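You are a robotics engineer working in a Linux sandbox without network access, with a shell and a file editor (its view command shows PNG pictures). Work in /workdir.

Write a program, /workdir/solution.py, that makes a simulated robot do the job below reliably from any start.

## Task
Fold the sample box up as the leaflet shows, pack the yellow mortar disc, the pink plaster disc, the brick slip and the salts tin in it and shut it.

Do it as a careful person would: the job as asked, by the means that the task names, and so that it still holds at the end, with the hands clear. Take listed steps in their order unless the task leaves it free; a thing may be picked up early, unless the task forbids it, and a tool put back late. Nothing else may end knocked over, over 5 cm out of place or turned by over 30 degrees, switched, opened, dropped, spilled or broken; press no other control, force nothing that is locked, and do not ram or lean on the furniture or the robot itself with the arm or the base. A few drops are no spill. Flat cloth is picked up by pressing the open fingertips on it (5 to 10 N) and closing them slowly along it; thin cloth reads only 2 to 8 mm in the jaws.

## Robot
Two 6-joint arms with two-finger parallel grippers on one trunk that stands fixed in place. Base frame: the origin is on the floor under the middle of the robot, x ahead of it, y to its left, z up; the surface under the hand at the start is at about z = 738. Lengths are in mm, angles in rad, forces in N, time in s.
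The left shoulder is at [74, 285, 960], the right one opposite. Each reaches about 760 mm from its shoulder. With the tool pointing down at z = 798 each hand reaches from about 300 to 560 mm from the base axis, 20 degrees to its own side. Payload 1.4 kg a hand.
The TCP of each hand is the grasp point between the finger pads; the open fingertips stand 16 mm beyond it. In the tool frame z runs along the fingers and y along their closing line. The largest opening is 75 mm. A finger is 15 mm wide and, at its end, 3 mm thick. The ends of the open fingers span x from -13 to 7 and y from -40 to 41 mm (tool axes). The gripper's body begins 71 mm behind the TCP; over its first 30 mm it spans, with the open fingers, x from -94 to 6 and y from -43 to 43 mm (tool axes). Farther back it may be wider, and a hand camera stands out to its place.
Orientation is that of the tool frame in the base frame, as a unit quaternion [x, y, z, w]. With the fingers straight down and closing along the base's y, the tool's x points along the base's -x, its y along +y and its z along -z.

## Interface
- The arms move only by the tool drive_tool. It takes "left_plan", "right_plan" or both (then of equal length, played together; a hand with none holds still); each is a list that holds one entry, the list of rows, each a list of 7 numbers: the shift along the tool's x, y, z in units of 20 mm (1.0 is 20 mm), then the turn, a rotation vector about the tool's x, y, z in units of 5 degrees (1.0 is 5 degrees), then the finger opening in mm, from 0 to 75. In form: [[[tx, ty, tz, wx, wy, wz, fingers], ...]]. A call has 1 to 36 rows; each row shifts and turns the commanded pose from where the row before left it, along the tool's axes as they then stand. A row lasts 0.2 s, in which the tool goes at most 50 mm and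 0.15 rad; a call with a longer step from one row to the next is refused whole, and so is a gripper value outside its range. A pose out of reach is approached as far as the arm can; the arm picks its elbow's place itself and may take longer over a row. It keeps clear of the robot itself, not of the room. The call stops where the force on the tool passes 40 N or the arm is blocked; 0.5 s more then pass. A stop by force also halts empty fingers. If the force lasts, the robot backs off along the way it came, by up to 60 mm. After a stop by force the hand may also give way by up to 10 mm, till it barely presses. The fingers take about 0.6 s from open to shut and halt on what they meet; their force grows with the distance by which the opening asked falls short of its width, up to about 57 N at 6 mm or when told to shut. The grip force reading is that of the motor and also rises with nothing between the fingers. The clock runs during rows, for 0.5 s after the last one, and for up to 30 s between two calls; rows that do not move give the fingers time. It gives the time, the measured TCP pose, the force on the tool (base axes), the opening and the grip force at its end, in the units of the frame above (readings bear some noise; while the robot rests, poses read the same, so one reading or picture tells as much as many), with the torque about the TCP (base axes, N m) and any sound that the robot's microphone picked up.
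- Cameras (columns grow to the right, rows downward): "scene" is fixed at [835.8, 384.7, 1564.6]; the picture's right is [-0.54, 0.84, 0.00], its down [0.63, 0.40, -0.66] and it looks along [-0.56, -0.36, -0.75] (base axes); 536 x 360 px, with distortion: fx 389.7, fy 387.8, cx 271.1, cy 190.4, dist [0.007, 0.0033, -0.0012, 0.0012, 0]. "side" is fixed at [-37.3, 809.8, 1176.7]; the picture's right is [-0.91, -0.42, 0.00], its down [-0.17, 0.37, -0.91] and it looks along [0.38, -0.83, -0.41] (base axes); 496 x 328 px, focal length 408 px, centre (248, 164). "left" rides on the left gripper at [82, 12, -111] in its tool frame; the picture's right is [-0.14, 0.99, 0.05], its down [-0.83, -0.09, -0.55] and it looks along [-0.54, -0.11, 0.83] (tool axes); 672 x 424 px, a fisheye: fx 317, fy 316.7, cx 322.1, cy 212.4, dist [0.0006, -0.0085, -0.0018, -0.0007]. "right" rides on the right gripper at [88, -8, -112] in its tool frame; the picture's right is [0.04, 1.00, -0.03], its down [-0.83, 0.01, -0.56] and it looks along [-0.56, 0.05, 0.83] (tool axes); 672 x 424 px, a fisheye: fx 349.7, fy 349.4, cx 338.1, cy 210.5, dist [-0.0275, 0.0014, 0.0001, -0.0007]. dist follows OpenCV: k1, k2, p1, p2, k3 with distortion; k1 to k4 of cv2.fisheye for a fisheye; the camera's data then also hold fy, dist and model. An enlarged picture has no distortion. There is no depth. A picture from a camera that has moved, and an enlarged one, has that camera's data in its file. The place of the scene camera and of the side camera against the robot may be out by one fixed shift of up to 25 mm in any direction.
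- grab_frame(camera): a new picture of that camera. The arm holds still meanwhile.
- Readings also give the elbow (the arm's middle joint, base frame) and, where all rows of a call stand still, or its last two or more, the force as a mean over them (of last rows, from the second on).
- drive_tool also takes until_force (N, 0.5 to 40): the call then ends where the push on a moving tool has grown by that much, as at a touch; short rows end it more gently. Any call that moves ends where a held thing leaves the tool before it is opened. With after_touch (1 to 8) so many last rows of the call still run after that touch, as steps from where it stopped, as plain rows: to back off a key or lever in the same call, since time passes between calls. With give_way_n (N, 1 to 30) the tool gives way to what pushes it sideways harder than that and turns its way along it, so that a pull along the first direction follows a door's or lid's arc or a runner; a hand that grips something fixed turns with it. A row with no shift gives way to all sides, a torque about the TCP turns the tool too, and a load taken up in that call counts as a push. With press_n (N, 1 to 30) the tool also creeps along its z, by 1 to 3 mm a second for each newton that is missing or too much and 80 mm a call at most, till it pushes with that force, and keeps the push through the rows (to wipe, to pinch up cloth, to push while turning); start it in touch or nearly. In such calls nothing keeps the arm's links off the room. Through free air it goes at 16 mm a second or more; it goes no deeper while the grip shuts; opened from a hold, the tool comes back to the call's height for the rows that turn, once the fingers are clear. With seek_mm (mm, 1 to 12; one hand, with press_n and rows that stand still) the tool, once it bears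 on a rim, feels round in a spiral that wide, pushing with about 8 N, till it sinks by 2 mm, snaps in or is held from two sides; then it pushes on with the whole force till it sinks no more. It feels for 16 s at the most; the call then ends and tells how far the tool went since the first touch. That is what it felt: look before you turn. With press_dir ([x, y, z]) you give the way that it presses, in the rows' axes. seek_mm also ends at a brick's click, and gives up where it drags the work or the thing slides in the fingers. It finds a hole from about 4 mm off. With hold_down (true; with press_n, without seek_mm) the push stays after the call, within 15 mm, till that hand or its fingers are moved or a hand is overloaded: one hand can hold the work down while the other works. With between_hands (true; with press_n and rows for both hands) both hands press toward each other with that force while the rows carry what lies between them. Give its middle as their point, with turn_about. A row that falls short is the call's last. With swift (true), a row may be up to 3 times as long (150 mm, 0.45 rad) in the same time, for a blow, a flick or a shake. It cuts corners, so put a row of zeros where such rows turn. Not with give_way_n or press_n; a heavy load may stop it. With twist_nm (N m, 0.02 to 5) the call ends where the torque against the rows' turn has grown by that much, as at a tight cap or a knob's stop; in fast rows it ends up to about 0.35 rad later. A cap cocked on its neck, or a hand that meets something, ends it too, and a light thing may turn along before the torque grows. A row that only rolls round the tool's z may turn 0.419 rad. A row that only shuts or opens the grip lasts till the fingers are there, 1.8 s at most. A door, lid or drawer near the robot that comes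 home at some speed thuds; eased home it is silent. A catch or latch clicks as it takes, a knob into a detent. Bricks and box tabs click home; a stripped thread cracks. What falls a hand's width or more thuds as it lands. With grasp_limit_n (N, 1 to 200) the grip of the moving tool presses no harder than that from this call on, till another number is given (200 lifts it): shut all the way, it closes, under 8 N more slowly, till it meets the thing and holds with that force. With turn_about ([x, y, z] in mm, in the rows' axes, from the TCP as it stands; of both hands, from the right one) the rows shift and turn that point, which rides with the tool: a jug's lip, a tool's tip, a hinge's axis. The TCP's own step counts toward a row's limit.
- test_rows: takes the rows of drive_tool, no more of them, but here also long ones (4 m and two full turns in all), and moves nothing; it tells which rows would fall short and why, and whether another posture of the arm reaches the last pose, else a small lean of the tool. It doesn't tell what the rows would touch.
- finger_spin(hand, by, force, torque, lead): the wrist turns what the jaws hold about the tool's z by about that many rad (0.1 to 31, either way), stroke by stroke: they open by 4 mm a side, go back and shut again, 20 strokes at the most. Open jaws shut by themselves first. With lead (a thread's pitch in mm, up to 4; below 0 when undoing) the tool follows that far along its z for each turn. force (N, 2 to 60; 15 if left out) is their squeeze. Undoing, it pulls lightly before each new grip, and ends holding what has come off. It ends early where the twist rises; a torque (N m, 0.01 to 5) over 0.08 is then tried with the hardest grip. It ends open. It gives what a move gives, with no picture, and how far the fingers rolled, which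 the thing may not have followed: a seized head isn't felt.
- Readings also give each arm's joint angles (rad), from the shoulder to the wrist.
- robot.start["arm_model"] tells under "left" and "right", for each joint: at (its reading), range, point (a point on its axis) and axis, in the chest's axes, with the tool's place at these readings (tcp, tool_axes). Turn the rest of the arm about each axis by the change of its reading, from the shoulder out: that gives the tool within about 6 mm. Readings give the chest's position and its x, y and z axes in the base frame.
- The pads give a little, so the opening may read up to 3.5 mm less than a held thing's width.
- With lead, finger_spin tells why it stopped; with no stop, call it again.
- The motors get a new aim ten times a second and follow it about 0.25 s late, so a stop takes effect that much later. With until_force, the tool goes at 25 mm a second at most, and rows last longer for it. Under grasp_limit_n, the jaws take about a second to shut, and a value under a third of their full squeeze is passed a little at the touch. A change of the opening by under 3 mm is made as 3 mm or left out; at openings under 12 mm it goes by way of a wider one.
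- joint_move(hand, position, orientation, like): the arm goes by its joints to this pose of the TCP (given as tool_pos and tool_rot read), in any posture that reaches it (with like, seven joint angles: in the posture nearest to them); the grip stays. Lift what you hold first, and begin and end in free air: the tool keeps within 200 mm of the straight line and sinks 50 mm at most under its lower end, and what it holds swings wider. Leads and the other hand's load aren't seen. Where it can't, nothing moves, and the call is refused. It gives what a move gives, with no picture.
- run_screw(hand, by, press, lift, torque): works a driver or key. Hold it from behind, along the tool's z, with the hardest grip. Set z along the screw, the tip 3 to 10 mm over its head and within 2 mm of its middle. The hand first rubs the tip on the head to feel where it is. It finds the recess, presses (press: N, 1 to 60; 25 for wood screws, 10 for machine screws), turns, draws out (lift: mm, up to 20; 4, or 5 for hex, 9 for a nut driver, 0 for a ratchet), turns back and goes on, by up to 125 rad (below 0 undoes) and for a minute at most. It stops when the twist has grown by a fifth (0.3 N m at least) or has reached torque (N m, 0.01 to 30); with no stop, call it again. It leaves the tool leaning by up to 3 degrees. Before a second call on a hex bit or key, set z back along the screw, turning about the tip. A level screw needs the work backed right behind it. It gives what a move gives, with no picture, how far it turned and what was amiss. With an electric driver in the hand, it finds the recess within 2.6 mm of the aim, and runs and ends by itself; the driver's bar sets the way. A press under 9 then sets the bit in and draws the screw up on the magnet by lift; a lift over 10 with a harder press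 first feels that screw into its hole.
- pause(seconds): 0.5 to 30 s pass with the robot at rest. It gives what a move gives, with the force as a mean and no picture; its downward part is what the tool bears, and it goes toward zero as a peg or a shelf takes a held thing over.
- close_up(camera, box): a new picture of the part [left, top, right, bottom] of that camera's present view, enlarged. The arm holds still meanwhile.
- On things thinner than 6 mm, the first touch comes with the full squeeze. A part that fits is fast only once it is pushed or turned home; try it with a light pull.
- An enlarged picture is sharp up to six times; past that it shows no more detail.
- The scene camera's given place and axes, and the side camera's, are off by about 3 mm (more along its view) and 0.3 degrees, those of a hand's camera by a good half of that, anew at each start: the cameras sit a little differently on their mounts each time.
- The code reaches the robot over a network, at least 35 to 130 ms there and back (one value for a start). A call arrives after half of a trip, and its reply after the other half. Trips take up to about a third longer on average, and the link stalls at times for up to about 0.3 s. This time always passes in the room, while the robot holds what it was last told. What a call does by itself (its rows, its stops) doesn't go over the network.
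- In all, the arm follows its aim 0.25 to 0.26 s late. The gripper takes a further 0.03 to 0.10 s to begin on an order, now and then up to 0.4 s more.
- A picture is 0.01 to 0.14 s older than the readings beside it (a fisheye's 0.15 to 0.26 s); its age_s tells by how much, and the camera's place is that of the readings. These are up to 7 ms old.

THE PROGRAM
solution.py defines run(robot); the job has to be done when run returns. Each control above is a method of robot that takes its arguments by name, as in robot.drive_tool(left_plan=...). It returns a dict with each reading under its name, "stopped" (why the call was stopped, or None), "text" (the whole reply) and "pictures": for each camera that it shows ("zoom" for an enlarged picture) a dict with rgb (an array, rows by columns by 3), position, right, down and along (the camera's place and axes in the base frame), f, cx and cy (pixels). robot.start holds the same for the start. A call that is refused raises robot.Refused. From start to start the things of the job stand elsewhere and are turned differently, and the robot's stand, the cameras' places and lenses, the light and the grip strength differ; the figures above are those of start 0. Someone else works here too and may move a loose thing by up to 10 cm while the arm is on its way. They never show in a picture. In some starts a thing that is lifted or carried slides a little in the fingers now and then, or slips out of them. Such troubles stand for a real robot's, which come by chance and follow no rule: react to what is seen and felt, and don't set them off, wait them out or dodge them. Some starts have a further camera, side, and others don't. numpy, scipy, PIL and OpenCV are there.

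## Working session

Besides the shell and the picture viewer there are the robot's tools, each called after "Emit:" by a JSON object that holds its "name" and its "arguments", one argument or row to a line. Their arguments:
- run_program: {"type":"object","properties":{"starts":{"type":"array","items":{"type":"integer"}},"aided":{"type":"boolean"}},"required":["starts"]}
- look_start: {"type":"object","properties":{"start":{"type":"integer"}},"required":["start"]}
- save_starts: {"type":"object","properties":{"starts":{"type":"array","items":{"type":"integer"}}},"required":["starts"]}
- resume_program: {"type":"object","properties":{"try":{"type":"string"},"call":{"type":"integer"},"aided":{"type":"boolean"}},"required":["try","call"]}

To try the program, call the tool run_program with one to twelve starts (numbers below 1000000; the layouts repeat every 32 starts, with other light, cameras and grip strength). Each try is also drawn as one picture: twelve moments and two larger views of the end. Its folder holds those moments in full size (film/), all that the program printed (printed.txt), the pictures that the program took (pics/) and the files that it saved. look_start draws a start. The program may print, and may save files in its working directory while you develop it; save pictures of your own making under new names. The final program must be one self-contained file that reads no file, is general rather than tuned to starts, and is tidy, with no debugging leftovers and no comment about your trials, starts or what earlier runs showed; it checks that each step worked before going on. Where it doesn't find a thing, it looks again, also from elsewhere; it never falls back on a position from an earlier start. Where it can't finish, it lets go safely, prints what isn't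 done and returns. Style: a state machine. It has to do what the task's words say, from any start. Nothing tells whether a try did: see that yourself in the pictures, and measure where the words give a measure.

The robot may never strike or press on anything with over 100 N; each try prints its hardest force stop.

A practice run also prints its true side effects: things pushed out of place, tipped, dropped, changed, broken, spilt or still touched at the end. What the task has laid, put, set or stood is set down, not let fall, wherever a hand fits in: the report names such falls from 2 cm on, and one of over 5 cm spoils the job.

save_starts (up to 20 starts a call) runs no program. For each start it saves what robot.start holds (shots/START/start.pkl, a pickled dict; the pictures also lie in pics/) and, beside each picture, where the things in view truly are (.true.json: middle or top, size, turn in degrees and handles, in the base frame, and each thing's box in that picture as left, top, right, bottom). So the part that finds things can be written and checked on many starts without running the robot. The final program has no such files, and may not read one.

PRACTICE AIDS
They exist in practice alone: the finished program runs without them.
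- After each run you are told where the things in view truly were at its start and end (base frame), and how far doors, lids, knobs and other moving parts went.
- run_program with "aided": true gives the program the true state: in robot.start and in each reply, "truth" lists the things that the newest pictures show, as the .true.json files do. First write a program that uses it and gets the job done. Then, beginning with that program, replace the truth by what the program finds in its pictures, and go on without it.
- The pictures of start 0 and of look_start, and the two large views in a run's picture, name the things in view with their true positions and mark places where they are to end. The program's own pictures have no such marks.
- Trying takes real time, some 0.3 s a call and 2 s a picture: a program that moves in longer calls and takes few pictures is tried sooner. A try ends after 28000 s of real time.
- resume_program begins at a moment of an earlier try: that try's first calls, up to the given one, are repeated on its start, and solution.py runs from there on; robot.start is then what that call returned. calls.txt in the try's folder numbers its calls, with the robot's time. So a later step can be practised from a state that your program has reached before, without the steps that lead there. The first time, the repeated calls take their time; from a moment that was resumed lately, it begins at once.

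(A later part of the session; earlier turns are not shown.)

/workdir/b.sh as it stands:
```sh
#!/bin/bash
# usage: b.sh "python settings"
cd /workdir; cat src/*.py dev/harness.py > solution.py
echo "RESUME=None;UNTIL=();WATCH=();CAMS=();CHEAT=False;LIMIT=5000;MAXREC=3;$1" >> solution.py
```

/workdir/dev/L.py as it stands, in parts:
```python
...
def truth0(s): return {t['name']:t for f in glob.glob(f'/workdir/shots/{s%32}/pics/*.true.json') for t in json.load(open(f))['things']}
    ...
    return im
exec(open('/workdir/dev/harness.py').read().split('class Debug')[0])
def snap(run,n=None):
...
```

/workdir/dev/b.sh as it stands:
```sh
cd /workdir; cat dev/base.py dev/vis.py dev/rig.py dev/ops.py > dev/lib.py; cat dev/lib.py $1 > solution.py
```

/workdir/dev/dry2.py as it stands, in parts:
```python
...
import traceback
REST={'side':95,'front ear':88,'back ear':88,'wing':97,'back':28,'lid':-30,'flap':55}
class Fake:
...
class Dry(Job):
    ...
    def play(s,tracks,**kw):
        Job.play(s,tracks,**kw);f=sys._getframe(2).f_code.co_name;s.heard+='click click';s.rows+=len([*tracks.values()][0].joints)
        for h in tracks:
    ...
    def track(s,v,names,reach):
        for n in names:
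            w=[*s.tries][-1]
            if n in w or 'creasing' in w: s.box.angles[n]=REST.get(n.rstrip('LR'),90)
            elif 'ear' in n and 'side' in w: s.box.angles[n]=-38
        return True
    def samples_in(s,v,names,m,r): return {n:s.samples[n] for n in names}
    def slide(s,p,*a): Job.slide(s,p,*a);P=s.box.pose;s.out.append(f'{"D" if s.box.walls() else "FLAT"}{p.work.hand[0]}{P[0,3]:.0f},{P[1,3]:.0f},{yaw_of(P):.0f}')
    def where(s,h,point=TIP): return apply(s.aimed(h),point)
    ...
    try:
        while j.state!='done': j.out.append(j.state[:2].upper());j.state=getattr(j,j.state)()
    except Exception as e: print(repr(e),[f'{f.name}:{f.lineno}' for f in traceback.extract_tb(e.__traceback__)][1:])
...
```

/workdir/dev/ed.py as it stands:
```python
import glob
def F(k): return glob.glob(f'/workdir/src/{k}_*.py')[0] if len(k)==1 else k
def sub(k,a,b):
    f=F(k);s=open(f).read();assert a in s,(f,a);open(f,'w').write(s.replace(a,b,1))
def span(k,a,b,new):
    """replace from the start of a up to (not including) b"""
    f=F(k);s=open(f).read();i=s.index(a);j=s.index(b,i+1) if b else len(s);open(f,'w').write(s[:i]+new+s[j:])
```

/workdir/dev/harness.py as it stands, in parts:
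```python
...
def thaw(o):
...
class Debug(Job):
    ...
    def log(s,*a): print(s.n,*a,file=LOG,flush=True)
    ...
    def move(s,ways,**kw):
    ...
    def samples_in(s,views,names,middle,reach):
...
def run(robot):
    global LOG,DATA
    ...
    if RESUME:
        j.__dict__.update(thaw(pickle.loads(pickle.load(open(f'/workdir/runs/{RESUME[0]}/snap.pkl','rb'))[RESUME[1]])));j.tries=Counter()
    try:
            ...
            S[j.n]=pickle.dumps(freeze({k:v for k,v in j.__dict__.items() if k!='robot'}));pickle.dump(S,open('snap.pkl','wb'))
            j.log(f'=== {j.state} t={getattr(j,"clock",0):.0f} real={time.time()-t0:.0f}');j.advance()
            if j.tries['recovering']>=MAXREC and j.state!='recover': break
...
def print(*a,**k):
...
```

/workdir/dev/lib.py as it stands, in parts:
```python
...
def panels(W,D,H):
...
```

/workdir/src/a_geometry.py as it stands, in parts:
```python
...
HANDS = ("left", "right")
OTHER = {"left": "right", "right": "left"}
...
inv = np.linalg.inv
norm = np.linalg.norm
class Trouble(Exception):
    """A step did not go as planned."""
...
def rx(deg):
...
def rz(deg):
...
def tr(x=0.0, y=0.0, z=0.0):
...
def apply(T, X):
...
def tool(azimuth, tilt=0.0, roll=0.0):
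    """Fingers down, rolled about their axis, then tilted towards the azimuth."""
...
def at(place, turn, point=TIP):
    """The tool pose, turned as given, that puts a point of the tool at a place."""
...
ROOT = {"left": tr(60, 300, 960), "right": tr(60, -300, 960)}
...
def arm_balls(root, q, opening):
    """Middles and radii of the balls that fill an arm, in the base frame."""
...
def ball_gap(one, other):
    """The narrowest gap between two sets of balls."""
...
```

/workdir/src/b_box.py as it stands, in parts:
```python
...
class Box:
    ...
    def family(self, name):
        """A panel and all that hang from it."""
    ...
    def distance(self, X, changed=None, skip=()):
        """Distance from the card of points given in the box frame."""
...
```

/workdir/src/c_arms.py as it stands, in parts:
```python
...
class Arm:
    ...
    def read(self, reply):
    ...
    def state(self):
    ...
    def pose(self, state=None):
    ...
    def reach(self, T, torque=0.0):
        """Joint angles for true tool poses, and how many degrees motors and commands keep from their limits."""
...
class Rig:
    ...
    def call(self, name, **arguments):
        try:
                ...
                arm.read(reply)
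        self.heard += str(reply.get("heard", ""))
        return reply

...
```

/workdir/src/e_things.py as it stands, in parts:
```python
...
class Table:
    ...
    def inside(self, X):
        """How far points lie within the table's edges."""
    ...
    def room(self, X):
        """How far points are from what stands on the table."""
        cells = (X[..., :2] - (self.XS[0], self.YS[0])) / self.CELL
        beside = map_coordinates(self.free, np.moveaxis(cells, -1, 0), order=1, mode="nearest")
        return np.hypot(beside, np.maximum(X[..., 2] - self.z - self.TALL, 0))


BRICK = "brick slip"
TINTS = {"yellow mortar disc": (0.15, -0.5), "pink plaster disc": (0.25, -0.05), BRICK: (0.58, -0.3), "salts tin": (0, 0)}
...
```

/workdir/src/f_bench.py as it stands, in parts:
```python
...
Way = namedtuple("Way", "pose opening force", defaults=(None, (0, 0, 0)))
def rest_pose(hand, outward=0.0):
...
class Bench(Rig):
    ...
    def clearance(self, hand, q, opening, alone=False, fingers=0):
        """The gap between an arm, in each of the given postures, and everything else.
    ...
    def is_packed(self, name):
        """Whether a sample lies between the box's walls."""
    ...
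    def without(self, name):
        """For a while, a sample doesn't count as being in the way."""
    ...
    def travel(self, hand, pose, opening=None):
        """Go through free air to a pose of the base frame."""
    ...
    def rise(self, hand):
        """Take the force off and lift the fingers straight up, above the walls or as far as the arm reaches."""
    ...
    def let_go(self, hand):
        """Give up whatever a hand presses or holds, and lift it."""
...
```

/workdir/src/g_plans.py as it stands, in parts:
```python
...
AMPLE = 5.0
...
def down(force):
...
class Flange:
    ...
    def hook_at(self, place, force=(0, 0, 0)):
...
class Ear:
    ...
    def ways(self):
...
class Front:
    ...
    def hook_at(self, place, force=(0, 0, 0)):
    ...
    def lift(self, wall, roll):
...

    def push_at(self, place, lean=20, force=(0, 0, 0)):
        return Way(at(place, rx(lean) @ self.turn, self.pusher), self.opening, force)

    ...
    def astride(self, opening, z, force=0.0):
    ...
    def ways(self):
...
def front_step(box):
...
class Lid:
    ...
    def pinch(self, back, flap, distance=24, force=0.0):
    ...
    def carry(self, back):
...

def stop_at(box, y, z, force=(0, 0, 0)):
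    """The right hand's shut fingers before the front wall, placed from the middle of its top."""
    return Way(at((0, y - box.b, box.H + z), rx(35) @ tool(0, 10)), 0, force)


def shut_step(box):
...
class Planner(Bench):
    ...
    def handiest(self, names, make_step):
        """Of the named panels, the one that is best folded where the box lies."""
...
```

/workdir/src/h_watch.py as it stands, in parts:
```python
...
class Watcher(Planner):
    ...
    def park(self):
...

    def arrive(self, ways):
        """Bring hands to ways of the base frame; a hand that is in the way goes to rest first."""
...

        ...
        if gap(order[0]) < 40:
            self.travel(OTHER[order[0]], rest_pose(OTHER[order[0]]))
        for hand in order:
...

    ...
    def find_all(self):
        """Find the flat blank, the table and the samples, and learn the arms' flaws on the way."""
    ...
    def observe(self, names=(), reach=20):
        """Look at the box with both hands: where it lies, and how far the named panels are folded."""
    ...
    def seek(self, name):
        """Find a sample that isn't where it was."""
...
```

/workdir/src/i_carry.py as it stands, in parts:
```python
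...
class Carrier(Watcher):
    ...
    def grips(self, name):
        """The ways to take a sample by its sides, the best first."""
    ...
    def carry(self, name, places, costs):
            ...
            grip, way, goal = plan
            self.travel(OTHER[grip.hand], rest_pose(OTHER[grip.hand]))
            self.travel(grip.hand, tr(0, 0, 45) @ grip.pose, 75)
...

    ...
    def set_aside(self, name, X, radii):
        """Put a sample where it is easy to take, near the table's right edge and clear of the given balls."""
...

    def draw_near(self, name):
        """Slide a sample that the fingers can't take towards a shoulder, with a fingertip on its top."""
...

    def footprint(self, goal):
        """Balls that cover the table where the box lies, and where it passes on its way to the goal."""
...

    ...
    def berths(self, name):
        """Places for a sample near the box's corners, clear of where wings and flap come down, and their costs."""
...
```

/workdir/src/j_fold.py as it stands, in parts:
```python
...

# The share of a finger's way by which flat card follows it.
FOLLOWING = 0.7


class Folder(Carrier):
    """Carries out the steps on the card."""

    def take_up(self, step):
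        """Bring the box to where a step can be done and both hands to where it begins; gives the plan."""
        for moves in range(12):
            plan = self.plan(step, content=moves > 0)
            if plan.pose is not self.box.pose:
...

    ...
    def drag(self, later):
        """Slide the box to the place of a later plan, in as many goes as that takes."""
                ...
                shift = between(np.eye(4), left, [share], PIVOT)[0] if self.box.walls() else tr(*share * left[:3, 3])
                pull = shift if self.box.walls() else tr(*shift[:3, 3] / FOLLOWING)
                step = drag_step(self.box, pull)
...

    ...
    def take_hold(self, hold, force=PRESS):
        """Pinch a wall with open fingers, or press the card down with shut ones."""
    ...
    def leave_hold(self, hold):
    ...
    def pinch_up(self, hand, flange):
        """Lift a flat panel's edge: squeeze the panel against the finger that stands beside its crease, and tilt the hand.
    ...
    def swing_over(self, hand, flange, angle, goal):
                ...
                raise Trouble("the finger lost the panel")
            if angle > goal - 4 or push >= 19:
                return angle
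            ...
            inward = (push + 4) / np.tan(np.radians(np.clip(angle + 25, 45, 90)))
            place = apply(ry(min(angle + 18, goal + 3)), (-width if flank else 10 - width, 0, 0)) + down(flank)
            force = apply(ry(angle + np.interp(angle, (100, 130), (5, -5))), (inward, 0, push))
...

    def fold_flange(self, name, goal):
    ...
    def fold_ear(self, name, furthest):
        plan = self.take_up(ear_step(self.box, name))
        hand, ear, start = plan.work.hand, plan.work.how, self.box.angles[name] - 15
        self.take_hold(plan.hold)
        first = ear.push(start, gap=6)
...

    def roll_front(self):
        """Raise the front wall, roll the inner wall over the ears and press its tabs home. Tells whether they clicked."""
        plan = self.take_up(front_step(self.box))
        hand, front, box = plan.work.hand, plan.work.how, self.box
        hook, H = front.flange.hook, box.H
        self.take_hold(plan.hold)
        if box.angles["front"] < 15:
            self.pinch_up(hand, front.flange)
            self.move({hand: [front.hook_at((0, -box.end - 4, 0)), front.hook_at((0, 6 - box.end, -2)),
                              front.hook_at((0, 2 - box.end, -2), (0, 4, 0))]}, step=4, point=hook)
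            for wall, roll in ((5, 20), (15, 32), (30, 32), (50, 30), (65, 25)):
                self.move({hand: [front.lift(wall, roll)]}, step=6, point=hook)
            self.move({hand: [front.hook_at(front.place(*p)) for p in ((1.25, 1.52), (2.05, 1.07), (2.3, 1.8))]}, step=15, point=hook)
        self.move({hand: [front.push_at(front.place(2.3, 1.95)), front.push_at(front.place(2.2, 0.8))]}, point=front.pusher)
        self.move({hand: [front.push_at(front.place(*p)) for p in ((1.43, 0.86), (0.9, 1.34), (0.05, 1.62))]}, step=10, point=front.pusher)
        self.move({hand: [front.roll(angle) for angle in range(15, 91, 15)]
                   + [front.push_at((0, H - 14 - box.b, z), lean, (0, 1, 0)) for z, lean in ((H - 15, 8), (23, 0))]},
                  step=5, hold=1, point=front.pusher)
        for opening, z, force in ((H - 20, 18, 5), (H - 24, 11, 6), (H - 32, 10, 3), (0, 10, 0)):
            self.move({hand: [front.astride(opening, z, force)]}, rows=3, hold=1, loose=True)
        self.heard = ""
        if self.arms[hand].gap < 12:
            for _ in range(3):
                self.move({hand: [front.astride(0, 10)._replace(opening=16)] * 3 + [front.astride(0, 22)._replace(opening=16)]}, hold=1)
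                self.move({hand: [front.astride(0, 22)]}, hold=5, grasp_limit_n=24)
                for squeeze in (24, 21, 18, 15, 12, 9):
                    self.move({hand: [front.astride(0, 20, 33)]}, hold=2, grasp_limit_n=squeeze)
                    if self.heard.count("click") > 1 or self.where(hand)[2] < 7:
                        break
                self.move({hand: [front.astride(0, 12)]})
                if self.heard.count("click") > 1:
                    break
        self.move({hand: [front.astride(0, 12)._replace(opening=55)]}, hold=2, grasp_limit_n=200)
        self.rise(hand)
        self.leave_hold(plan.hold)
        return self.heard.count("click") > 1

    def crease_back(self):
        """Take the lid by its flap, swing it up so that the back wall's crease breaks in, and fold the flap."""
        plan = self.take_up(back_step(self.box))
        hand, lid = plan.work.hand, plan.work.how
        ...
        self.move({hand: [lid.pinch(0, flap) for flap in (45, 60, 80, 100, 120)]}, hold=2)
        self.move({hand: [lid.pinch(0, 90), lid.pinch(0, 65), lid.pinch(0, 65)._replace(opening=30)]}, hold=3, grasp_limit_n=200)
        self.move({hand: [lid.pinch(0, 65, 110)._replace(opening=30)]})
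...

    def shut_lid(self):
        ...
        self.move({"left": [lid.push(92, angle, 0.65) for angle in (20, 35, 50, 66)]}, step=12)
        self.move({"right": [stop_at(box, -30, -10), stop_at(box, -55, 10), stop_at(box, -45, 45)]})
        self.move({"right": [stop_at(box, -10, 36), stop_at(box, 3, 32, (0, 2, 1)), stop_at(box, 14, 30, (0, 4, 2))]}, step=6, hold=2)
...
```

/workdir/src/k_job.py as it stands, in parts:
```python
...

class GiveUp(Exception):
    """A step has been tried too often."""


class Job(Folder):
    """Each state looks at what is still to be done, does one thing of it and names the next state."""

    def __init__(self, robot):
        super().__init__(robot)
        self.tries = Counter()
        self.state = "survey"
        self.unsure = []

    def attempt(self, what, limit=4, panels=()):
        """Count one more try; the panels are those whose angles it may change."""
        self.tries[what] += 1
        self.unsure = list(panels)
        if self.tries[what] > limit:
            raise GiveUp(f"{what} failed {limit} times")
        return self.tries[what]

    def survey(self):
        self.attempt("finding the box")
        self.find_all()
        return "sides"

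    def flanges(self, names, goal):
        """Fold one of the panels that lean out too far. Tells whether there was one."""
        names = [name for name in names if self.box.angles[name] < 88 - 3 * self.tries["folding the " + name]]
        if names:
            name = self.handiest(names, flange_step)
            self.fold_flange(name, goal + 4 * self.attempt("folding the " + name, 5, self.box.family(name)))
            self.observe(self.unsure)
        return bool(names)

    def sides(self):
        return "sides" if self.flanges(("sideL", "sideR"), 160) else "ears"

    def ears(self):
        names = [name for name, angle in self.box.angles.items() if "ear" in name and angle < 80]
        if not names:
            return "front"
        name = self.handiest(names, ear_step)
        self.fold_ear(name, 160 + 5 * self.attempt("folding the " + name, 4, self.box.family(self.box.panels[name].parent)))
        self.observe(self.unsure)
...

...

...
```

```bash
cd /workdir && cat > /tmp/e.py <<'E'
exec(open('/workdir/dev/ed.py').read())
# dragging
sub('j','''# The share of a finger's way by which flat card follows it.
FOLLOWING = 0.7
''','''# So many mm of a finger's way are lost before flat card follows it.
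SLACK = 16.0
''')
sub('j','tr(*shift[:3, 3] / FOLLOWING)','tr(*shift[:3, 3] * (1 + SLACK / norm(shift[:3, 3])))')
sub('j','if angle > goal - 4 or push >= 19:','if angle > min(goal - 4, 158) or push >= 19:')
sub('j','(-width if flank else 10 - width, 0, 0)','(-width if flank else 11 - width, 0, 0)')
sub('j','''        hand, ear, start = plan.work.hand, plan.work.how, self.box.angles[name] - 15
''','''        hand, ear = plan.work.hand, plan.work.how
        start = -60 if self.box.angles[name] < 30 else 0
''')
span('j','    def roll_front(self):','    def crease_back(self):','''    def roll_front(self):
        """Raise the front wall, roll the inner wall over the ears and press its tabs home. Tells whether they clicked."""
        plan = self.take_up(front_step(self.box))
        hand, front, box = plan.work.hand, plan.work.how, self.box
        hook, H = front.flange.hook, box.H
        self.take_hold(plan.hold)
        if self.rolled:
            start = box.angles["front"] - 15
            self.move({hand: [front.hook_at(front.place(1.3, 1.9)), front.shoulder(start, 1.3)]}, point=hook, grasp_limit_n=200)
            self.move({hand: [front.shoulder(wall) for wall in np.linspace(start, 92, 7)]}, step=6, point=hook)
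        else:
            if box.angles["front"] < 15:
                self.pinch_up(hand, front.flange)
                self.move({hand: [front.hook_at((0, -box.end - 4, 0)), front.hook_at((0, 6 - box.end, -2)),
                                  front.hook_at((0, 2 - box.end, -2), (0, 4, 0))]}, step=4, point=hook)
                for wall, roll in ((5, 20), (15, 32), (30, 32), (50, 30), (65, 25)):
                    self.move({hand: [front.lift(wall, roll)]}, step=6, point=hook)
                self.move({hand: [front.hook_at(front.place(*p)) for p in ((1.25, 1.52), (2.05, 1.07), (2.3, 1.8))]}, step=15, point=hook)
            self.move({hand: [front.push_at(front.place(2.3, 1.95)), front.push_at(front.place(2.2, 0.8))]}, point=front.pusher)
            self.move({hand: [front.push_at(front.place(*p)) for p in ((1.43, 0.86), (0.9, 1.34), (0.05, 1.62))]}, step=10, point=front.pusher)
            self.move({hand: [front.roll(angle) for angle in range(15, 76, 15)]}, step=5, point=front.pusher)
        self.move({hand: [front.roll(90)] + [front.push_at((0, H - 14 - box.b, z), lean, (0, 1, 0)) for z, lean in ((H - 15, 8), (23, 0))]},
                  step=5, hold=1, point=front.pusher)
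        for opening, z, force in ((H - 20, 18, 5), (H - 24, 11, 6), (H - 32, 10, 3), (0, 10, 0), (0, 10, 0)):
            self.move({hand: [front.astride(opening, z, force)]}, rows=3, hold=1, loose=True)
        if 5 < self.arms[hand].gap < 16:
            self.rolled = True
            box.angles.update(front=50, top=53, inner=53)
            self.press_tabs(hand, front)
        self.move({hand: [front.astride(0, 12)._replace(opening=55)]}, hold=2, grasp_limit_n=200)
        self.rise(hand)
        self.leave_hold(plan.hold)

    def press_tabs(self, hand, front):
        """Pinch the rolled wall and push it down, with a new grip each time, till both tabs have clicked."""
        for _ in range(9):
            if self.locked():
                break
            self.move({hand: [front.astride(0, 10)._replace(opening=16)] * 3 + [front.astride(0, 25)._replace(opening=16)]}, hold=1)
            self.move({hand: [front.astride(0, 25)]}, hold=5, grasp_limit_n=24)
            for squeeze in (24, 19, 14, 9):
                if not self.locked() and self.where(hand)[2] > 7:
                    self.move({hand: [front.astride(0, 20, 33)]}, hold=2, grasp_limit_n=squeeze)
            self.move({hand: [front.astride(0, 12)]})

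    def locked(self):
        return self.heard.count("click") > 1

''')
sub('j',''' and press its tabs home. Tells whether they clicked."""''',''' and press its tabs home."""''')
sub('j','''    """Carries out the steps on the card."""
''','''    """Carries out the steps on the card."""

    def __init__(self, robot):
        super().__init__(robot)
        self.rolled = False
''')
sub('g','''    def push_at(self, place, lean=20''','''    def shoulder(self, wall, out=None):
        """The outer finger's flank at the top of the front wall, once that is rolled."""
        _, y, z = apply(rx(-wall), (0, -1, 0))
        return self.hook_at(self.place(out or -y, max(0, z - 12 / self.box.H)), (0, 0 if out else 2, 0))

    def push_at(self, place, lean=20''')
sub('g','''def stop_at(box, y, z, force=(0, 0, 0)):''','''def stop_at(box, y, z, push=0.0, lean=35):''')
sub('g','''rx(35) @ tool(0, 10)), 0, force)''','''rx(lean) @ tool(0, 10)), 0, (0, push, push / 2))''')
span('j','''        self.move({"right": [stop_at(box, -30, -10)''',None,'''        self.move({"right": [stop_at(box, -30, -10), stop_at(box, -55, 10), stop_at(box, -45, 45), stop_at(box, -25, 55)]})
        self.move({"right": [stop_at(box, -10, 40), stop_at(box, 3, 35, 2, 30), stop_at(box, 14, 32, 4, 25)]}, step=6, hold=2)
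        tucked = self.tuck_flap(lid)
        if not tucked:
            self.move({"left": [lid.push(91, 60, 0.65)]})
        self.move({"right": [stop_at(box, 0, 18, 0, 25)]}, rows=8)
        self.move({"right": [stop_at(box, -40, 25), stop_at(box, -70, 40)]})
        if tucked:
            self.move({"left": [lid.push(91, 90, 0.65, (0, -2, -6)), lid.push(92, 90, 0.65, (0, -2, -12))]}, step=6, hold=3)
            self.rise("left")
            box.angles.update(back=89, lid=92, flap=88)
        else:
            self.move({"left": [lid.push(back, 45, 0.75) for back in (90, 70, 50, 30)]})
            box.angles.update(back=52, lid=45)

    def tuck_flap(self, lid):
        """Press the lid down ever harder, while the right hand bends the flap in, till that is behind the front wall."""
        box, push = self.box, 2.5
        for k, (angle, z) in enumerate([(68, 28), (72, 23), (76, 19), (80, 18)] + [(84, 18)] * 8):
            self.move({"left": [lid.push(91, angle, 0.65, (0, -2, -2 - k))], "right": [stop_at(box, 13, z, push, 25)]}, step=5)
            _, y, z = self.where("left") - (0, box.b, box.H)
            if np.degrees(np.arctan2(-y, z)) > 79:
                return True
            push = np.clip(push + (12 - box.b - self.where("right")[1]) / 6, 1, 8)
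        return False


''')
# the other hand stands back
sub('h','''    def arrive(self, ways):''','''    def make_way(self, hand, poses):
        """Take the other hand to rest, well clear of a hand that is to pass through the poses."""
        arm, other = self.arms[hand], self.arms[OTHER[hand]]
        balls = arm_balls(arm.root, arm.reach(np.array(poses))[0], 75.0)
        for outward in (0, 25, 50, 75):
            rest = rest_pose(other.hand, outward)
            if ball_gap(balls, arm_balls(other.root, other.reach(rest)[0], 75.0)).min() > 60:
                break
        self.travel(other.hand, rest)

    def arrive(self, ways):''')
sub('h','''            self.travel(OTHER[order[0]], rest_pose(OTHER[order[0]]))''','''            self.make_way(order[0], [ways[order[0]].pose])''')
sub('i','''            self.travel(OTHER[grip.hand], rest_pose(OTHER[grip.hand]))''','''            self.make_way(grip.hand, way)''')
sub('c','''        self.heard += str(reply.get("heard", ""))''','''        self.heard += str(reply.get("heard", ""))''')
span('i','    def draw_near(self, name):','    def footprint(self, goal):','''    def shove(self, name, shifts):
        """Slide a sample with a fingertip on its top, by one of the shifts, each given with its cost."""
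        sample, options = self.samples[name], []
        top = sample.pose[:3, 3]
        for (hand, arm), (cost, shift), tilt, roll in product(self.arms.items(), shifts, range(0, 66, 8), (0, 90, -90)):
            out = top - arm.root[:3, 3]
            start = at(top + 8 * shift / norm(shift), tool(np.degrees(np.arctan2(out[1], out[0])), tilt, roll))
            poses = np.array([tr(0, 0, 35) @ start, start, tr(*shift) @ start, tr(*shift + (0, 0, 35)) @ start])
            q, margin = arm.reach(poses)
            if margin.min() > 0:
                with self.without(name):
                    gap = min(self.clearance(hand, q, 0.0, alone=True).min(), self.distance(sample.foot() + shift + (0, 0, 9)).min() - 6)
                if gap > 0:
                    options.append((min(margin.min(), 3 * gap, AMPLE) - cost - tilt / 50, hand, poses, shift))
        if not options:
            raise Trouble(f"the {name} is out of reach")
        _, hand, poses, shift = max(options, key=lambda option: option[0])
        self.make_way(hand, poses)
        self.travel(hand, poses[0], 0)
        _, start, end, above = inv(self.box.pose) @ poses
        pull = down(5) + 2.5 * (shift / norm(shift)) @ self.box.pose[:3, :3]
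        self.move({hand: [Way(start, 0), Way(start, 0, down(5)), Way(start, 0, pull), Way(end, 0, pull), Way(end), Way(above)]}, step=8)
        self.seek(name)

    def draw_near(self, name):
        """Slide a sample that the fingers can't take towards where the right hand works best."""
        place = self.samples[name].pose[:3, 3]
        shifts = [apply(rz(azimuth), (length, 0, 0)) for azimuth in range(0, 360, 30) for length in (70, 40)]
        self.shove(name, [(norm((place + shift)[:2] - (400, -250)) / 20, shift) for shift in shifts
                          if self.table.inside(place + shift) > 45 and self.table.room(place + shift) > 35])

    def misplacement(self, name):
        """The shift that takes a packed sample clear of where wings and flap come down."""
        box = self.box
        foot = apply(inv(box.pose), self.samples[name].foot())[:, :2]
        shift = np.maximum((13 - box.a, 16 - box.b) - foot.min(0), 0) + np.minimum((box.a - 13, box.b + 9) - foot.max(0), 0)
        return box.pose[:3, :2] @ (shift + 6 * np.sign(shift))

''')
span('k','class Job(Folder):',None,'''class Job(Folder):
    """Each state looks at what is still to be done, does one thing of it and names the next state."""
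    STEPS = {"survey": "finding the box", "sides": "folding the sides", "ears": "folding the ears",
             "front": "locking the front wall", "back": "folding the back wall and the flap", "wings": "folding the wings",
             "line_up": "placing the box", "pack": "packing the samples", "shut": "shutting the lid",
             "finish": "taking the hands away"}

    def __init__(self, robot):
        super().__init__(robot)
        self.tries = Counter()
        self.state = self.step = "survey"
        self.unsure = []
        self.unseen = set()

    def attempt(self, what, limit, panels=()):
        """Count one more try; the panels are those whose angles it may change."""
        self.tries[what] += 1
        self.unsure = list(panels)
        if self.tries[what] > limit:
            raise GiveUp(f"{what} failed {limit} times")
        return self.tries[what]

    def survey(self):
        self.attempt("finding the box", 4)
        self.find_all()
        return "sides"

    def flanges(self, names, goal):
        """Fold one of the panels that lean out too far. Tells whether there was one."""
        names = [name for name in names if self.box.angles[name] < 88 - 3 * self.tries["folding the " + name]]
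        if names:
            name = self.handiest(names, flange_step)
            self.attempt("folding the " + name, 7, self.box.family(name))
            self.fold_flange(name, goal)
        return bool(names)

    def sides(self):
        return "check" if self.flanges(("sideL", "sideR"), 164) else "ears"

    def ears(self):
        names = [name for name, angle in self.box.angles.items() if "ear" in name and angle < 80 - 3 * self.tries["folding the " + name]]
        if not names:
            return "front"
        name = self.handiest(names, ear_step)
        self.attempt("folding the " + name, 6, self.box.family(self.box.panels[name].parent))
        self.fold_ear(name, 167)
        return "check"

    def front(self):
        if self.locked():
            return "back"
        self.attempt("locking the front wall", 6, self.box.family("front"))
        self.roll_front()
        return "check"

    def back(self):
        if self.box.angles["flap"] > 42:
            return "wings"
        self.attempt("creasing the back wall", 5, LID_PANELS)
        self.crease_back()
        return "check"

    def wings(self):
        return "check" if self.flanges(("wingL", "wingR"), 164) else "line_up"

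    def line_up(self):
        moves = self.attempt("placing the box", 8)
        plan = self.plan(shut_step(self.box), content=moves > 1)
        if plan.pose is self.box.pose:
            return "pack"
        self.drag(plan)
        return "line_up"

    def pack(self):
        self.attempt("packing", 30)
        for name in sorted(self.unseen | set(TINTS) - set(self.samples)):
            self.seek(name)
            self.unseen.discard(name)
        for name in filter(self.is_packed, TINTS):
            if self.misplacement(name).any() and self.tries["moving the " + name] < 3:
                self.attempt("moving the " + name, 3)
                self.shove(name, [(0, self.misplacement(name))])
                return "check"
        loose = [name for name in sorted(TINTS, key=BRICK.__ne__) if not self.is_packed(name)]
        if not loose:
            return "shut"
        if any(self.carry(name, *self.berths(name)) for name in loose):
            return "check"
        if not any(self.set_aside(name, *self.footprint(self.box.pose)) for name in loose):
            self.draw_near(loose[0])
        return "pack"

    def shut(self):
        if self.box.angles["back"] + self.box.angles["lid"] > 165 and len(self.unseen) > 2:
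            return "finish"
        self.attempt("shutting the lid", 5, LID_PANELS)
        self.shut_lid()
        return "check"

    def finish(self):
        self.attempt("taking the hands away", 3)
        self.park()
        return "done"

    def check(self):
        """See what came of the last move: the box's place, the panels' angles and the samples in the box."""
        if self.locked():
            self.box.angles.update(front=90, top=82, inner=98)
            self.unsure = [name for name in self.unsure if name not in self.box.family("front")]
        views = self.observe(self.unsure)
        packed = [name for name in TINTS if self.is_packed(name)]
        seen = self.samples_in(views, packed, self.box.pose[:3, 3], self.box.b + 20) if packed else {}
        self.samples.update(seen)
        self.unseen = set(packed) - set(seen)
        return self.step

    def recover(self):
        self.attempt("recovering", 25, self.unsure)
        for hand in HANDS:
            self.let_go(hand)
        return "check" if self.box and self.step != "survey" else self.step

    def give_up(self):
        for hand in HANDS:
            self.let_go(hand)
        with suppress(Trouble):
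            self.park()
        steps = list(self.STEPS)
        print("Not done:", ", ".join(self.STEPS[step] for step in steps[steps.index(self.step):]))
        return "done"

    def advance(self):
        if self.state in self.STEPS:
            self.step = self.state
        try:
            self.state = getattr(self, self.state)()
        except Trouble as trouble:
            print(f"While {self.STEPS[self.step]}: {trouble}")
            self.state = "recover"
        except GiveUp as reason:
            print(f"Giving up: {reason}")
            self.state = "give_up"


def run(robot):
    job = Job(robot)
    while job.state != "done":
        job.advance()
''')
sub('k','class GiveUp(Exception):','''LID_PANELS = ("back", "lid", "flap")


class GiveUp(Exception):''')
sub('j','''        self.move({hand: [lid.pinch(0, 90), lid''','''        self.box.angles["flap"] = 58
        self.move({hand: [lid.pinch(0, 90), lid''')
H='/workdir/dev/harness.py'
sub(H,"j.tries=Counter()","j.tries=Counter();exec(FIX)")
sub(H,"j.log(f'=== {j.state} t=","j.state=='check' or j.log(f'=== {j.state} t=")
sub('/workdir/b.sh','RESUME=None;',"RESUME=None;FIX='';")
E
python3 /tmp/e.py && ./b.sh "RESUME=('069_start3',381);FIX='j.rolled=True;j.heard=\"\"';UNTIL=('back',)"; grep -n "heard" src/*.py
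```

```text
src/c_arms.py:93:        self.heard = ""
src/c_arms.py:103:        self.heard += str(reply.get("heard", ""))
src/j_fold.py:198:        return self.heard.count("click") > 1
```

Emit:
{"name": "resume_program", "arguments": {
  "try": "069_start3",
  "call": 381,
  "aided": true
}}

```text
start 3: the program ran to its end; ended at 794 s after 27 calls; force stops 1, the hardest at 41 N; side effects: none; picture: runs/070_start3/film.png
truly, at the start (base frame, mm): sample box middle [276.0, 236.0, 734.0], turned 19.0 degrees; yellow mortar disc middle [409.0, -129.0, 742.0], turned 162.0 degrees; sample box inside top [276.0, 238.0, 736.0], turned 19.0 degrees; pink plaster disc middle [309.0, -147.0, 742.0], turned -144.0 degrees; brick slip middle [426.0, 38.0, 743.0], turned -173.0 degrees; salts tin middle [481.0, -83.0, 742.0], turned 80.0 degrees; sample box front wall middle [315.0, 121.0, 734.0], turned to -0.0 degrees (shut 90.0, open 0.0); sample box inner wall middle [333.0, 68.0, 734.0], turned to 0.0 degrees (shut 90.0, open 0.0); sample box wall top middle [324.0, 94.0, 734.0], turned to -0.0 degrees (shut 90.0, open 0.0); sample box left front ear middle [197.0, 79.0, 734.0], turned to -0.0 degrees (shut 90.0, open 0.0); sample box right front ear middle [434.0, 159.0, 734.0], turned to -0.0 degrees (shut 90.0, open 0.0); sample box left side middle [158.0, 196.0, 734.0], turned to 0.0 degrees (shut 90.0, open 0.0); sample box right side middle [395.0, 276.0, 734.0], turned to 0.0 degrees (shut 90.0, open 0.0); sample box back wall middle [237.0, 351.0, 734.0], turned to -0.0 degrees (shut 90.0, open 0.0); sample box left back ear middle [119.0, 310.0, 734.0], turned to 0.0 degrees (shut 90.0, open 0.0); sample box right back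 ear middle [356.0, 390.0, 734.0], turned to 0.0 degrees (shut 90.0, open 0.0)
truly, at the end (base frame, mm): sample box middle [436.0, 0.0, 734.0], turned 10.0 degrees; yellow mortar disc middle [405.0, -327.0, 742.0], turned 132.0 degrees; sample box inside top [436.0, 2.0, 736.0], turned 10.0 degrees; pink plaster disc middle [507.0, -306.0, 742.0], turned -174.0 degrees; brick slip middle [328.0, -276.0, 743.0], turned 157.0 degrees; salts tin middle [578.0, -256.0, 742.0], turned 49.0 degrees; sample box left side middle [338.0, -18.0, 759.0], turned to 91.5 degrees (shut 90.0, open 0.0); sample box left front ear middle [385.0, -104.0, 758.0], turned to 89.6 degrees (shut 90.0, open 0.0); sample box wall top middle [453.0, -92.0, 784.0], turned to 81.0 degrees (shut 90.0, open 0.0); sample box inner wall middle [452.0, -88.0, 760.0], turned to 98.1 degrees (shut 90.0, open 0.0); sample box front wall middle [454.0, -95.0, 759.0], turned to 89.5 degrees (shut 90.0, open 0.0); sample box left back ear middle [349.0, 77.0, 758.0], turned to 94.8 degrees (shut 90.0, open 0.0); sample box lid middle [394.0, 234.0, 734.0], turned to -0.0 degrees (shut 90.0, open 0.0); sample box back wall middle [415.0, 119.0, 734.0], turned to -0.0 degrees (shut 90.0, open 0.0); sample box right back ear middle [491.0, 102.0, 758.0], turned to 95.5 degrees (shut 90.0, open 0.0); sample box left lid wing middle [280.0, 216.0, 734.0], turned to 0.0 degrees (shut 90.0, open 0.0)
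truly, parts that move: sample box front wall turns from 90 (shut) to 0 (open) degrees: -0 at the start, -0.1 to 90.7 on the way, 89.5 at the end; sample box inner wall turns from 90 (shut) to 0 (open) degrees: 0 at the start, 0 to 110.5 on the way, 98.1 at the end; sample box wall top turns from 90 (shut) to 0 (open) degrees: -0 at the start, -0.3 to 98.3 on the way, 81 at the end; sample box left front ear turns from 90 (shut) to 0 (open) degrees: -0 at the start, -78 to 172 on the way, 89.6 at the end; sample box right front ear turns from 90 (shut) to 0 (open) degrees: -0 at the start, -78.6 to 172 on the way, 89.6 at the end; sample box left side turns from 90 (shut) to 0 (open) degrees: 0 at the start, 0 to 160.6 on the way, 91.5 at the end; sample box right side turns from 90 (shut) to 0 (open) degrees: 0 at the start, 0 to 160.8 on the way, 91.5 at the end; sample box back wall turns from 90 (shut) to 0 (open) degrees: -0 at the start, -0.2 to -0 on the way, -0 at the end
408 back real=50 {}
```

```bash
cd /workdir && cut -c1-120 runs/070_start3/log.txt; ./b.sh "RESUME=('069_start2',581);FIX='j.rolled=True;j.heard=\"click click\"'"
```

```text
381 === front t=745 real=0
381 plan 3.8 right [429.   1.] 10 here 0s
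386 track [431.   1.] 11 q0.33/473 | 
387  take_hold+5 l[-35  47  -1] e[-5  2 -6] o0 
388  roll_front+8 r[  -1 -156   38] e[-1  4 22] o75 inner=62 top=60 front=49 feL=93
389  roll_front+9 r[  -1 -100   38] e[-1 -5  0] o75 inner=53 top=53 front=85 feL=96 feR=96
390  roll_front+21 r[  1 -62  28] e[1 0 5] o37 inner=65 top=69 sideL=92
391  roll_front+24 r[ -3 -86  11] e[-3 -2 -7] o27 inner=78 top=81 front=88 feL=90 feR=90
392  roll_front+24 r[ -6 -87   2] e[-6 -1 -9] o24 inner=81
393  roll_front+24 r[ -6 -89   2] e[-6  1 -8] o17 inner=94 top=76
394  roll_front+24 r[ -6 -93   2] e[-6 -1 -8] o8 inner=110 top=70 front=90
395  roll_front+24 r[ -6 -93   2] e[-6 -1 -8] o8 
396  press_tabs+5 r[ -4 -93  23] e[-4  0 -2] o16 inner=109
397  press_tabs+6 r[ -4 -93  23] e[-4 -1 -2] o9 inner=110
398 heard click, click
398  press_tabs+9 r[ -4 -92  20] e[-4  0  0] o9 inner=99 top=82
399  press_tabs+10 r[ -3 -93  22] e[-3  0 10] o9 
400  roll_front+29 r[ -3 -93  10] e[-3 -1 -2] o55 
401  rise+6 r[  1 -92  71] e[ 1  0 -2] o55 
402  leave_hold+1 l[-31  48   3] e[-1  3 -2] o0 
403  leave_hold+2 l[-30  46  68] e[ 0  1 -2] o0 
408 track [431.   2.] 11 q0.39/766 | 
408 === front t=794 real=50
!! 408 back real=50 {}
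```

Emit:
{"name": "resume_program", "arguments": {
  "try": "069_start2",
  "call": 581,
  "aided": true
}}

```text
start 2: the program ran to its end; ended at 1267 s after 35 calls; force stops 0; side effects: none; picture: runs/071_start2/film.png
truly, at the start (base frame, mm): sample box middle [398.0, 148.0, 740.0], turned -1.0 degrees; yellow mortar disc middle [419.0, -169.0, 747.0], turned 104.0 degrees; sample box inside top [398.0, 149.0, 741.0], turned -1.0 degrees; pink plaster disc middle [603.0, -43.0, 747.0], turned 130.0 degrees; brick slip middle [482.0, -92.0, 747.0], turned -38.0 degrees; salts tin middle [546.0, -139.0, 748.0], turned -129.0 degrees; sample box left side middle [280.0, 149.0, 740.0], turned to 0.0 degrees (shut 90.0, open 0.0); sample box left front ear middle [279.0, 29.0, 740.0], turned to -0.0 degrees (shut 90.0, open 0.0); sample box front wall middle [397.0, 26.0, 740.0], turned to -0.0 degrees (shut 90.0, open 0.0); sample box wall top middle [397.0, -3.0, 740.0], turned to -0.0 degrees (shut 90.0, open 0.0); sample box inner wall middle [397.0, -31.0, 740.0], turned to -0.0 degrees (shut 90.0, open 0.0); sample box left back ear middle [281.0, 270.0, 740.0], turned to 0.0 degrees (shut 90.0, open 0.0); sample box back wall middle [400.0, 269.0, 740.0], turned to -0.0 degrees (shut 90.0, open 0.0); sample box right side middle [517.0, 147.0, 740.0], turned to 0.0 degrees (shut 90.0, open 0.0); sample box right front ear middle [516.0, 26.0, 740.0], turned to -0.0 degrees (shut 90.0, open 0.0); sample box right back ear middle [518.0, 267.0, 740.0], turned to 0.0 degrees (shut 90.0, open 0.0)
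truly, at the end (base frame, mm): sample box middle [433.0, -115.0, 740.0], turned -3.0 degrees; yellow mortar disc middle [382.0, -155.0, 750.0], turned 102.0 degrees; sample box inside top [433.0, -113.0, 741.0], turned -3.0 degrees; pink plaster disc middle [385.0, -54.0, 750.0], turned 159.0 degrees; brick slip middle [472.0, -163.0, 750.0], turned -3.0 degrees; salts tin middle [478.0, -57.0, 751.0], turned -119.0 degrees; sample box left front ear middle [365.0, -204.0, 765.0], turned to 89.6 degrees (shut 90.0, open 0.0); sample box wall top middle [429.0, -207.0, 792.0], turned to 80.4 degrees (shut 90.0, open 0.0); sample box front wall middle [429.0, -210.0, 766.0], turned to 89.5 degrees (shut 90.0, open 0.0); sample box inner wall middle [429.0, -203.0, 767.0], turned to 98.7 degrees (shut 90.0, open 0.0); sample box lid flap middle [429.0, -199.0, 763.0], turned to 85.5 degrees (shut 90.0, open 0.0); sample box left side middle [341.0, -110.0, 766.0], turned to 90.1 degrees (shut 90.0, open 0.0); sample box left lid wing middle [349.0, -107.0, 768.0], turned to 101.4 degrees (shut 90.0, open 0.0); sample box right front ear middle [493.0, -210.0, 765.0], turned to 89.6 degrees (shut 90.0, open 0.0); sample box lid middle [433.0, -108.0, 788.0], turned to 94.3 degrees (shut 90.0, open 0.0); sample box right lid wing middle [518.0, -114.0, 768.0], turned to 100.4 degrees (shut 90.0, open 0.0)
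truly, parts that move: sample box left side turns from 90 (shut) to 0 (open) degrees: 0 at the start, 0 to 160.8 on the way, 90.1 at the end; sample box left front ear turns from 90 (shut) to 0 (open) degrees: -0 at the start, -78.4 to 172 on the way, 89.6 at the end; sample box front wall turns from 90 (shut) to 0 (open) degrees: -0 at the start, -0.1 to 90.6 on the way, 89.5 at the end; sample box wall top turns from 90 (shut) to 0 (open) degrees: -0 at the start, -0.3 to 97.8 on the way, 80.4 at the end; sample box inner wall turns from 90 (shut) to 0 (open) degrees: -0 at the start, -0 to 112.8 on the way, 98.7 at the end; sample box left back ear turns from 90 (shut) to 0 (open) degrees: 0 at the start, -78.4 to 172 on the way, 89.5 at the end; sample box back wall turns from 90 (shut) to 0 (open) degrees: -0 at the start, -0.3 to 90.6 on the way, 87.7 at the end; sample box right side turns from 90 (shut) to 0 (open) degrees: 0 at the start, 0 to 160.2 on the way, 91.5 at the end
616 done real=78 {}
```

```bash
cd /workdir && sed -n '/shut_lid+10/,$p' runs/071_start2/log.txt | cut -c1-150
```

```text
597  shut_lid+10 r[  -1 -104   35] e[-1 -5 -2] o0  box[ 4. -5.  0.]
598  shut_lid+12 l[  0  -9 100] e[0 4 1] o0 back=91 lid=65 box[ 4. -5.  0.]
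599  shut_lid+13 r[  -2 -123  104] e[-2 -2 -2] o0  box[ 4. -5.  0.]
600  shut_lid+14 r[ -3 -82  78] e[-3  0 -6] o0 lid=63 flap=107 box[ 4. -8.  0.]
601  tuck_flap+4 l[  0 -12 103] e[0 2 6] o0 r[ -2 -82  77] e[-2  0 -3] o0  box[ 4. -8.  0.]
602  tuck_flap+4 l[  1 -15  97] e[1 1 8] o0 r[ -3 -84  67] e[-3 -1 -7] o0 lid=66 box[ 4. -8. -1.]
603  tuck_flap+4 l[  1 -18  90] e[1 0 9] o0 r[ -4 -85  62] e[-4 -3 -8] o0 lid=70 flap=112 box[ 4. -9. -1.]
604  tuck_flap+4 l[  0 -19  76] e[0 1 2] o0 r[ -4 -86  61] e[-4 -3 -8] o0 lid=81 flap=115 box[ 4. -9. -1.]
605  tuck_flap+4 l[  1 -21  73] e[1 1 8] o0 r[ -4 -88  59] e[ -4  -6 -10] o0 flap=113 box[ 4. -9. -1.]
606  shut_lid+18 r[ -8 -95  61] e[-8  0 -8] o0 lid=92 flap=87 box[ 4. -8. -1.]
607  shut_lid+19 r[  -2 -168   91] e[-2 -3  0] o0 back=88 box[ 4. -8. -1.]
608  shut_lid+21 l[ -3 -23  50] e[-3  1 -1] o0 back=90 box[ 4. -8. -1.]
609  rise+6 l[ -1 -22  92] e[-1  1  1] o0 lid=94 flap=86 box[ 4. -8. -1.]
614 track [ 428. -107.] -2 q0.39/312 back:88/88(39) lid:94/94(36) flap:86/86(20) beL:98/90 | beL=90 back=88 box[3. 0. 0.]
614 samples yello None/[ 381. -148.] pink  None/[382. -47.] brick None/[ 472. -154.] salts None/[475. -48.]
614 === shut t=1260 real=75
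614 === finish t=1260 real=75
!! 616 done real=78 {}
```

```bash
cd /workdir && cat > /tmp/e.py <<'E'
exec(open('/workdir/dev/ed.py').read())
D='/workdir/dev/dry2.py'
sub(D,"s.heard+='click click';","s.heard+='click click'*(f=='press_tabs');")
sub(D,"return {n:s.samples[n] for n in names}","return {n:s.samples[n] for n in names if s.box.angles['lid']<80}")
sub(D,"'back':28,'lid':-30","'back':1,'lid':-1")
sub(D,"j.out.append(j.state[:2].upper());j.state=getattr(j,j.state)()","j.step=j.state if j.state in j.STEPS else j.step;j.out+=[j.state[:2].upper()]*(j.state!='check');j.state=getattr(j,j.state)()")
E
python3 /tmp/e.py; (python3 dev/dry2.py 10 7 8 9 > /tmp/o1 2>&1 & python3 dev/dry2.py 28 11 12 13 > /tmp/o2 2>&1; wait); cat /tmp/o1 /tmp/o2 | cut -c1-330
```

```text
RuntimeError('input and output rank must be > 0') ['pack:101', 'draw_near:26', 'draw_near:151', 'room:65', 'map_coordinates:454']
10 88s rows2588 calls301 pics72 SU SI pir0 brr30 sar0 FLATl430,0,14 SI Dl385,-25,10 SI EA EA EA EA Dr460,-75,0 EA FR FR BA BA WI WI Dr475,-125,20 WI LI Dr475,-125,-0 LI PA brr0 PA pir10 PA sar10 PA RAKEye
GiveUp('shutting the lid failed 5 times') ['shut:107', 'attempt:31']
7 75s rows3974 calls466 pics104 SU SI yer0 brr20 sar38 FLATl400,225,-2 SI Dl385,150,10 SI EA EA EA EA Dl475,150,0 EA FR pir0 Dl415,75,-0 FR BA BA WI Dl385,25,-0 WI Dr325,-100,-0 WI LI Dr430,-150,-0 LI PA brr0 PA yer10 PA pir10 PA sar30 PA SH SH SH SH SH SH
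RuntimeError('input and output rank must be > 0') ['pack:101', 'draw_near:26', 'draw_near:151', 'room:65', 'map_coordinates:454']
8 82s rows2755 calls322 pics84 SU SI brr0 SI Dl370,150,20 SI EA EA EA Dl460,175,-0 EA Dl370,175,-0 EA FR Dl370,100,-0 FR BA Dl415,50,-0 BA WI pir0 Dr415,-125,-0 WI sar0 Dr385,-175,-0 WI LI Dr445,-175,-0 LI PA brr10 PA pir10 PA sar10 PA RAKEye
GiveUp('shutting the lid failed 5 times') ['shut:107', 'attempt:31']
9 58s rows3561 calls436 pics94 SU SI sar0 SI pir0 Dr370,25,10 SI EA EA EA Dl445,-0,10 EA Dl460,25,0 EA FR FR BA BA WI Dl430,-75,-0 WI Dr415,-150,10 WI LI PA brr10 PA yer10 PA pir10 PA sar30 PA SH SH SH SH SH SH
RuntimeError('input and output rank must be > 0') ['pack:101', 'draw_near:26', 'draw_near:151', 'room:65', 'map_coordinates:454']
28 62s rows2697 calls310 pics76 SU SI SI yer0 pir10 Dl445,100,-0 SI EA EA EA Dl370,100,-0 EA EA FR FR BA Dl370,50,-0 BA WI Dr415,-100,-0 WI Dr385,-150,-0 WI LI brr20 Dr445,-150,-0 LI PA brr0 PA yer10 PA pir10 PA RAKEsa
GiveUp('shutting the lid failed 5 times') ['shut:107', 'attempt:31']
11 72s rows3754 calls456 pics102 SU SI yer20 FLATl415,0,16 SI Dl355,125,20 SI EA EA Dl430,100,20 EA Dl475,50,10 EA Dl385,75,10 EA FR FR BA BA WI Dl370,50,-10 WI Dl430,0,10 WI LI PA brr10 PA yer10 PA pir10 PA sar38 PA sar30 PA SH SH SH SH SH SH
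GiveUp('shutting the lid failed 5 times') ['shut:107', 'attempt:31']
12 65s rows3725 calls455 pics96 SU SI brr0 sar0 FLATl430,-50,11 SI yer0 Dr385,-150,-10 SI EA EA pir30 Dr475,-125,10 EA EA Dr415,-150,10 EA FR FR BA BA WI WI Dr445,-175,0 WI LI PA brr10 PA yer10 PA pir10 PA sar38 PA SH SH SH SH SH SH
GiveUp('shutting the lid failed 5 times') ['shut:107', 'attempt:31']
13 49s rows3812 calls458 pics96 SU SI yer0 SI pir0 brr10 Dl370,175,10 SI EA EA EA sar20 Dl460,150,10 EA EA FR Dl400,100,10 FR BA BA WI Dl415,-75,0 WI Dr400,-75,10 WI LI PA brr0 PA yer10 PA pir10 PA sar30 PA SH SH SH SH SH SH
```

```bash
cd /workdir && cat > /tmp/e.py <<'E'
exec(open('/workdir/dev/ed.py').read())
sub('/workdir/dev/dry2.py',"if n in w or","if n in w and 'shut' not in w or")
sub('/workdir/src/e_things.py','''        beside = map_coordinates(self.free, np.moveaxis(cells, -1, 0), order=1, mode="nearest")
''','''        beside = map_coordinates(self.free, cells.reshape(-1, 2).T, order=1, mode="nearest").reshape(X.shape[:-1])
''')
E
python3 /tmp/e.py; cat > dev/t.py <<'E'
exec(open('dev/L.py').read())
for n,name in ((8,'yellow mortar disc'),(28,'salts tin'),(10,'yellow mortar disc')):
    j=Job.__new__(Job);j.__dict__.update(thaw(pickle.load(open(f'/tmp/dry{n}.pkl','rb'))))
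    p=j.samples[name].pose[:3,3];g=j.grips(name)
    print(n,p,'box',j.box.pose[:2,3],'room',j.table.room(p),'card',j.box.distance(apply(inv(j.box.pose),p)),[(x.hand,round(x.worth,1),round(np.degrees(np.arccos(-x.pose[2,2])))) for x in g[:5]],truth0(n)['leaflet']['centre'] if 'leaflet' in truth0(n) else None)
for s in range(32):
    T=truth0(s)
    for n in TINTS:
        if n in T:
            c=np.array(T[n]['centre']);d=[norm(c[:2]-ROOT[h][:2,3]) for h in HANDS]
            if d[1]>590 or d[1]<215: print(s,n[:5],c[:2].round(),np.round(d),end='; ')
E
python3 dev/t.py
```

```text
8 [ 635. -102.  764.] box [ 445. -175.] room 42.00000000000003 card 101.09540948302235 [('right', np.float64(0.7), 38)] None
28 [640.  63. 765.] box [ 445. -150.] room 0.0 card 112.13100783545674 [] None
10 [704.  51. 764.] box [ 475. -125.] room 0.0 card 140.91456087544697 [] None
2 pink  [603. -43.] [642. 601.]; 7 salts [545. 118.] [518. 640.]; 8 yello [ 635. -102.] [702. 608.]; 10 yello [704.  51.] [690. 733.]; 11 salts [ 678. -231.] [815. 622.]; 14 brick [ 642. -121.] [718. 609.]; 17 yello [ 669. -314.] [865. 609.]; 20 salts [ 200. -149.] [470. 206.]; 24 salts [ 624. -120.] [703. 592.]; 28 salts [640.  63.] [627. 684.]; 29 pink  [609.  36.] [609. 644.]; 
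```

```bash
cd /workdir && ./b.sh "MAXREC=8;LIMIT=2600"; cat > dev/sm.py <<'E'
import sys,glob,re
for d in sorted(glob.glob(f'/workdir/runs/{sys.argv[1]}_start*'),key=lambda d:int(d.split('start')[1])):
    out=[]
    for l in open(d+'/log.txt'):
        w=l.split()
        if ' track ' in l:
            for k,a,b in re.findall(r'(\w+):(-?\d+)/(-?\d+)',l):
                if abs(int(a)-int(b))>11 and not(k[:2] in('fe','be') and max(int(a),int(b))<25): out.append(f'{w[0]}:{k}:{a}/{b}')
            m=re.search(r'box\[(.*?)\]',l)
            if m and max(abs(float(x)) for x in m[1].split())>7: out.append(f'{w[0]}:box{m[1]}'.replace(' ','').replace('.',','))
        if 'LOST' in l: out.append(w[0]+':LOST')
        if 'None' in l and l.count('None')<4: out.append(w[0]+':no-'+','.join(re.findall(r'(\w+) +None',l)))
    print(d.split('start')[1],*out)
E
```

```text
(no output)
```

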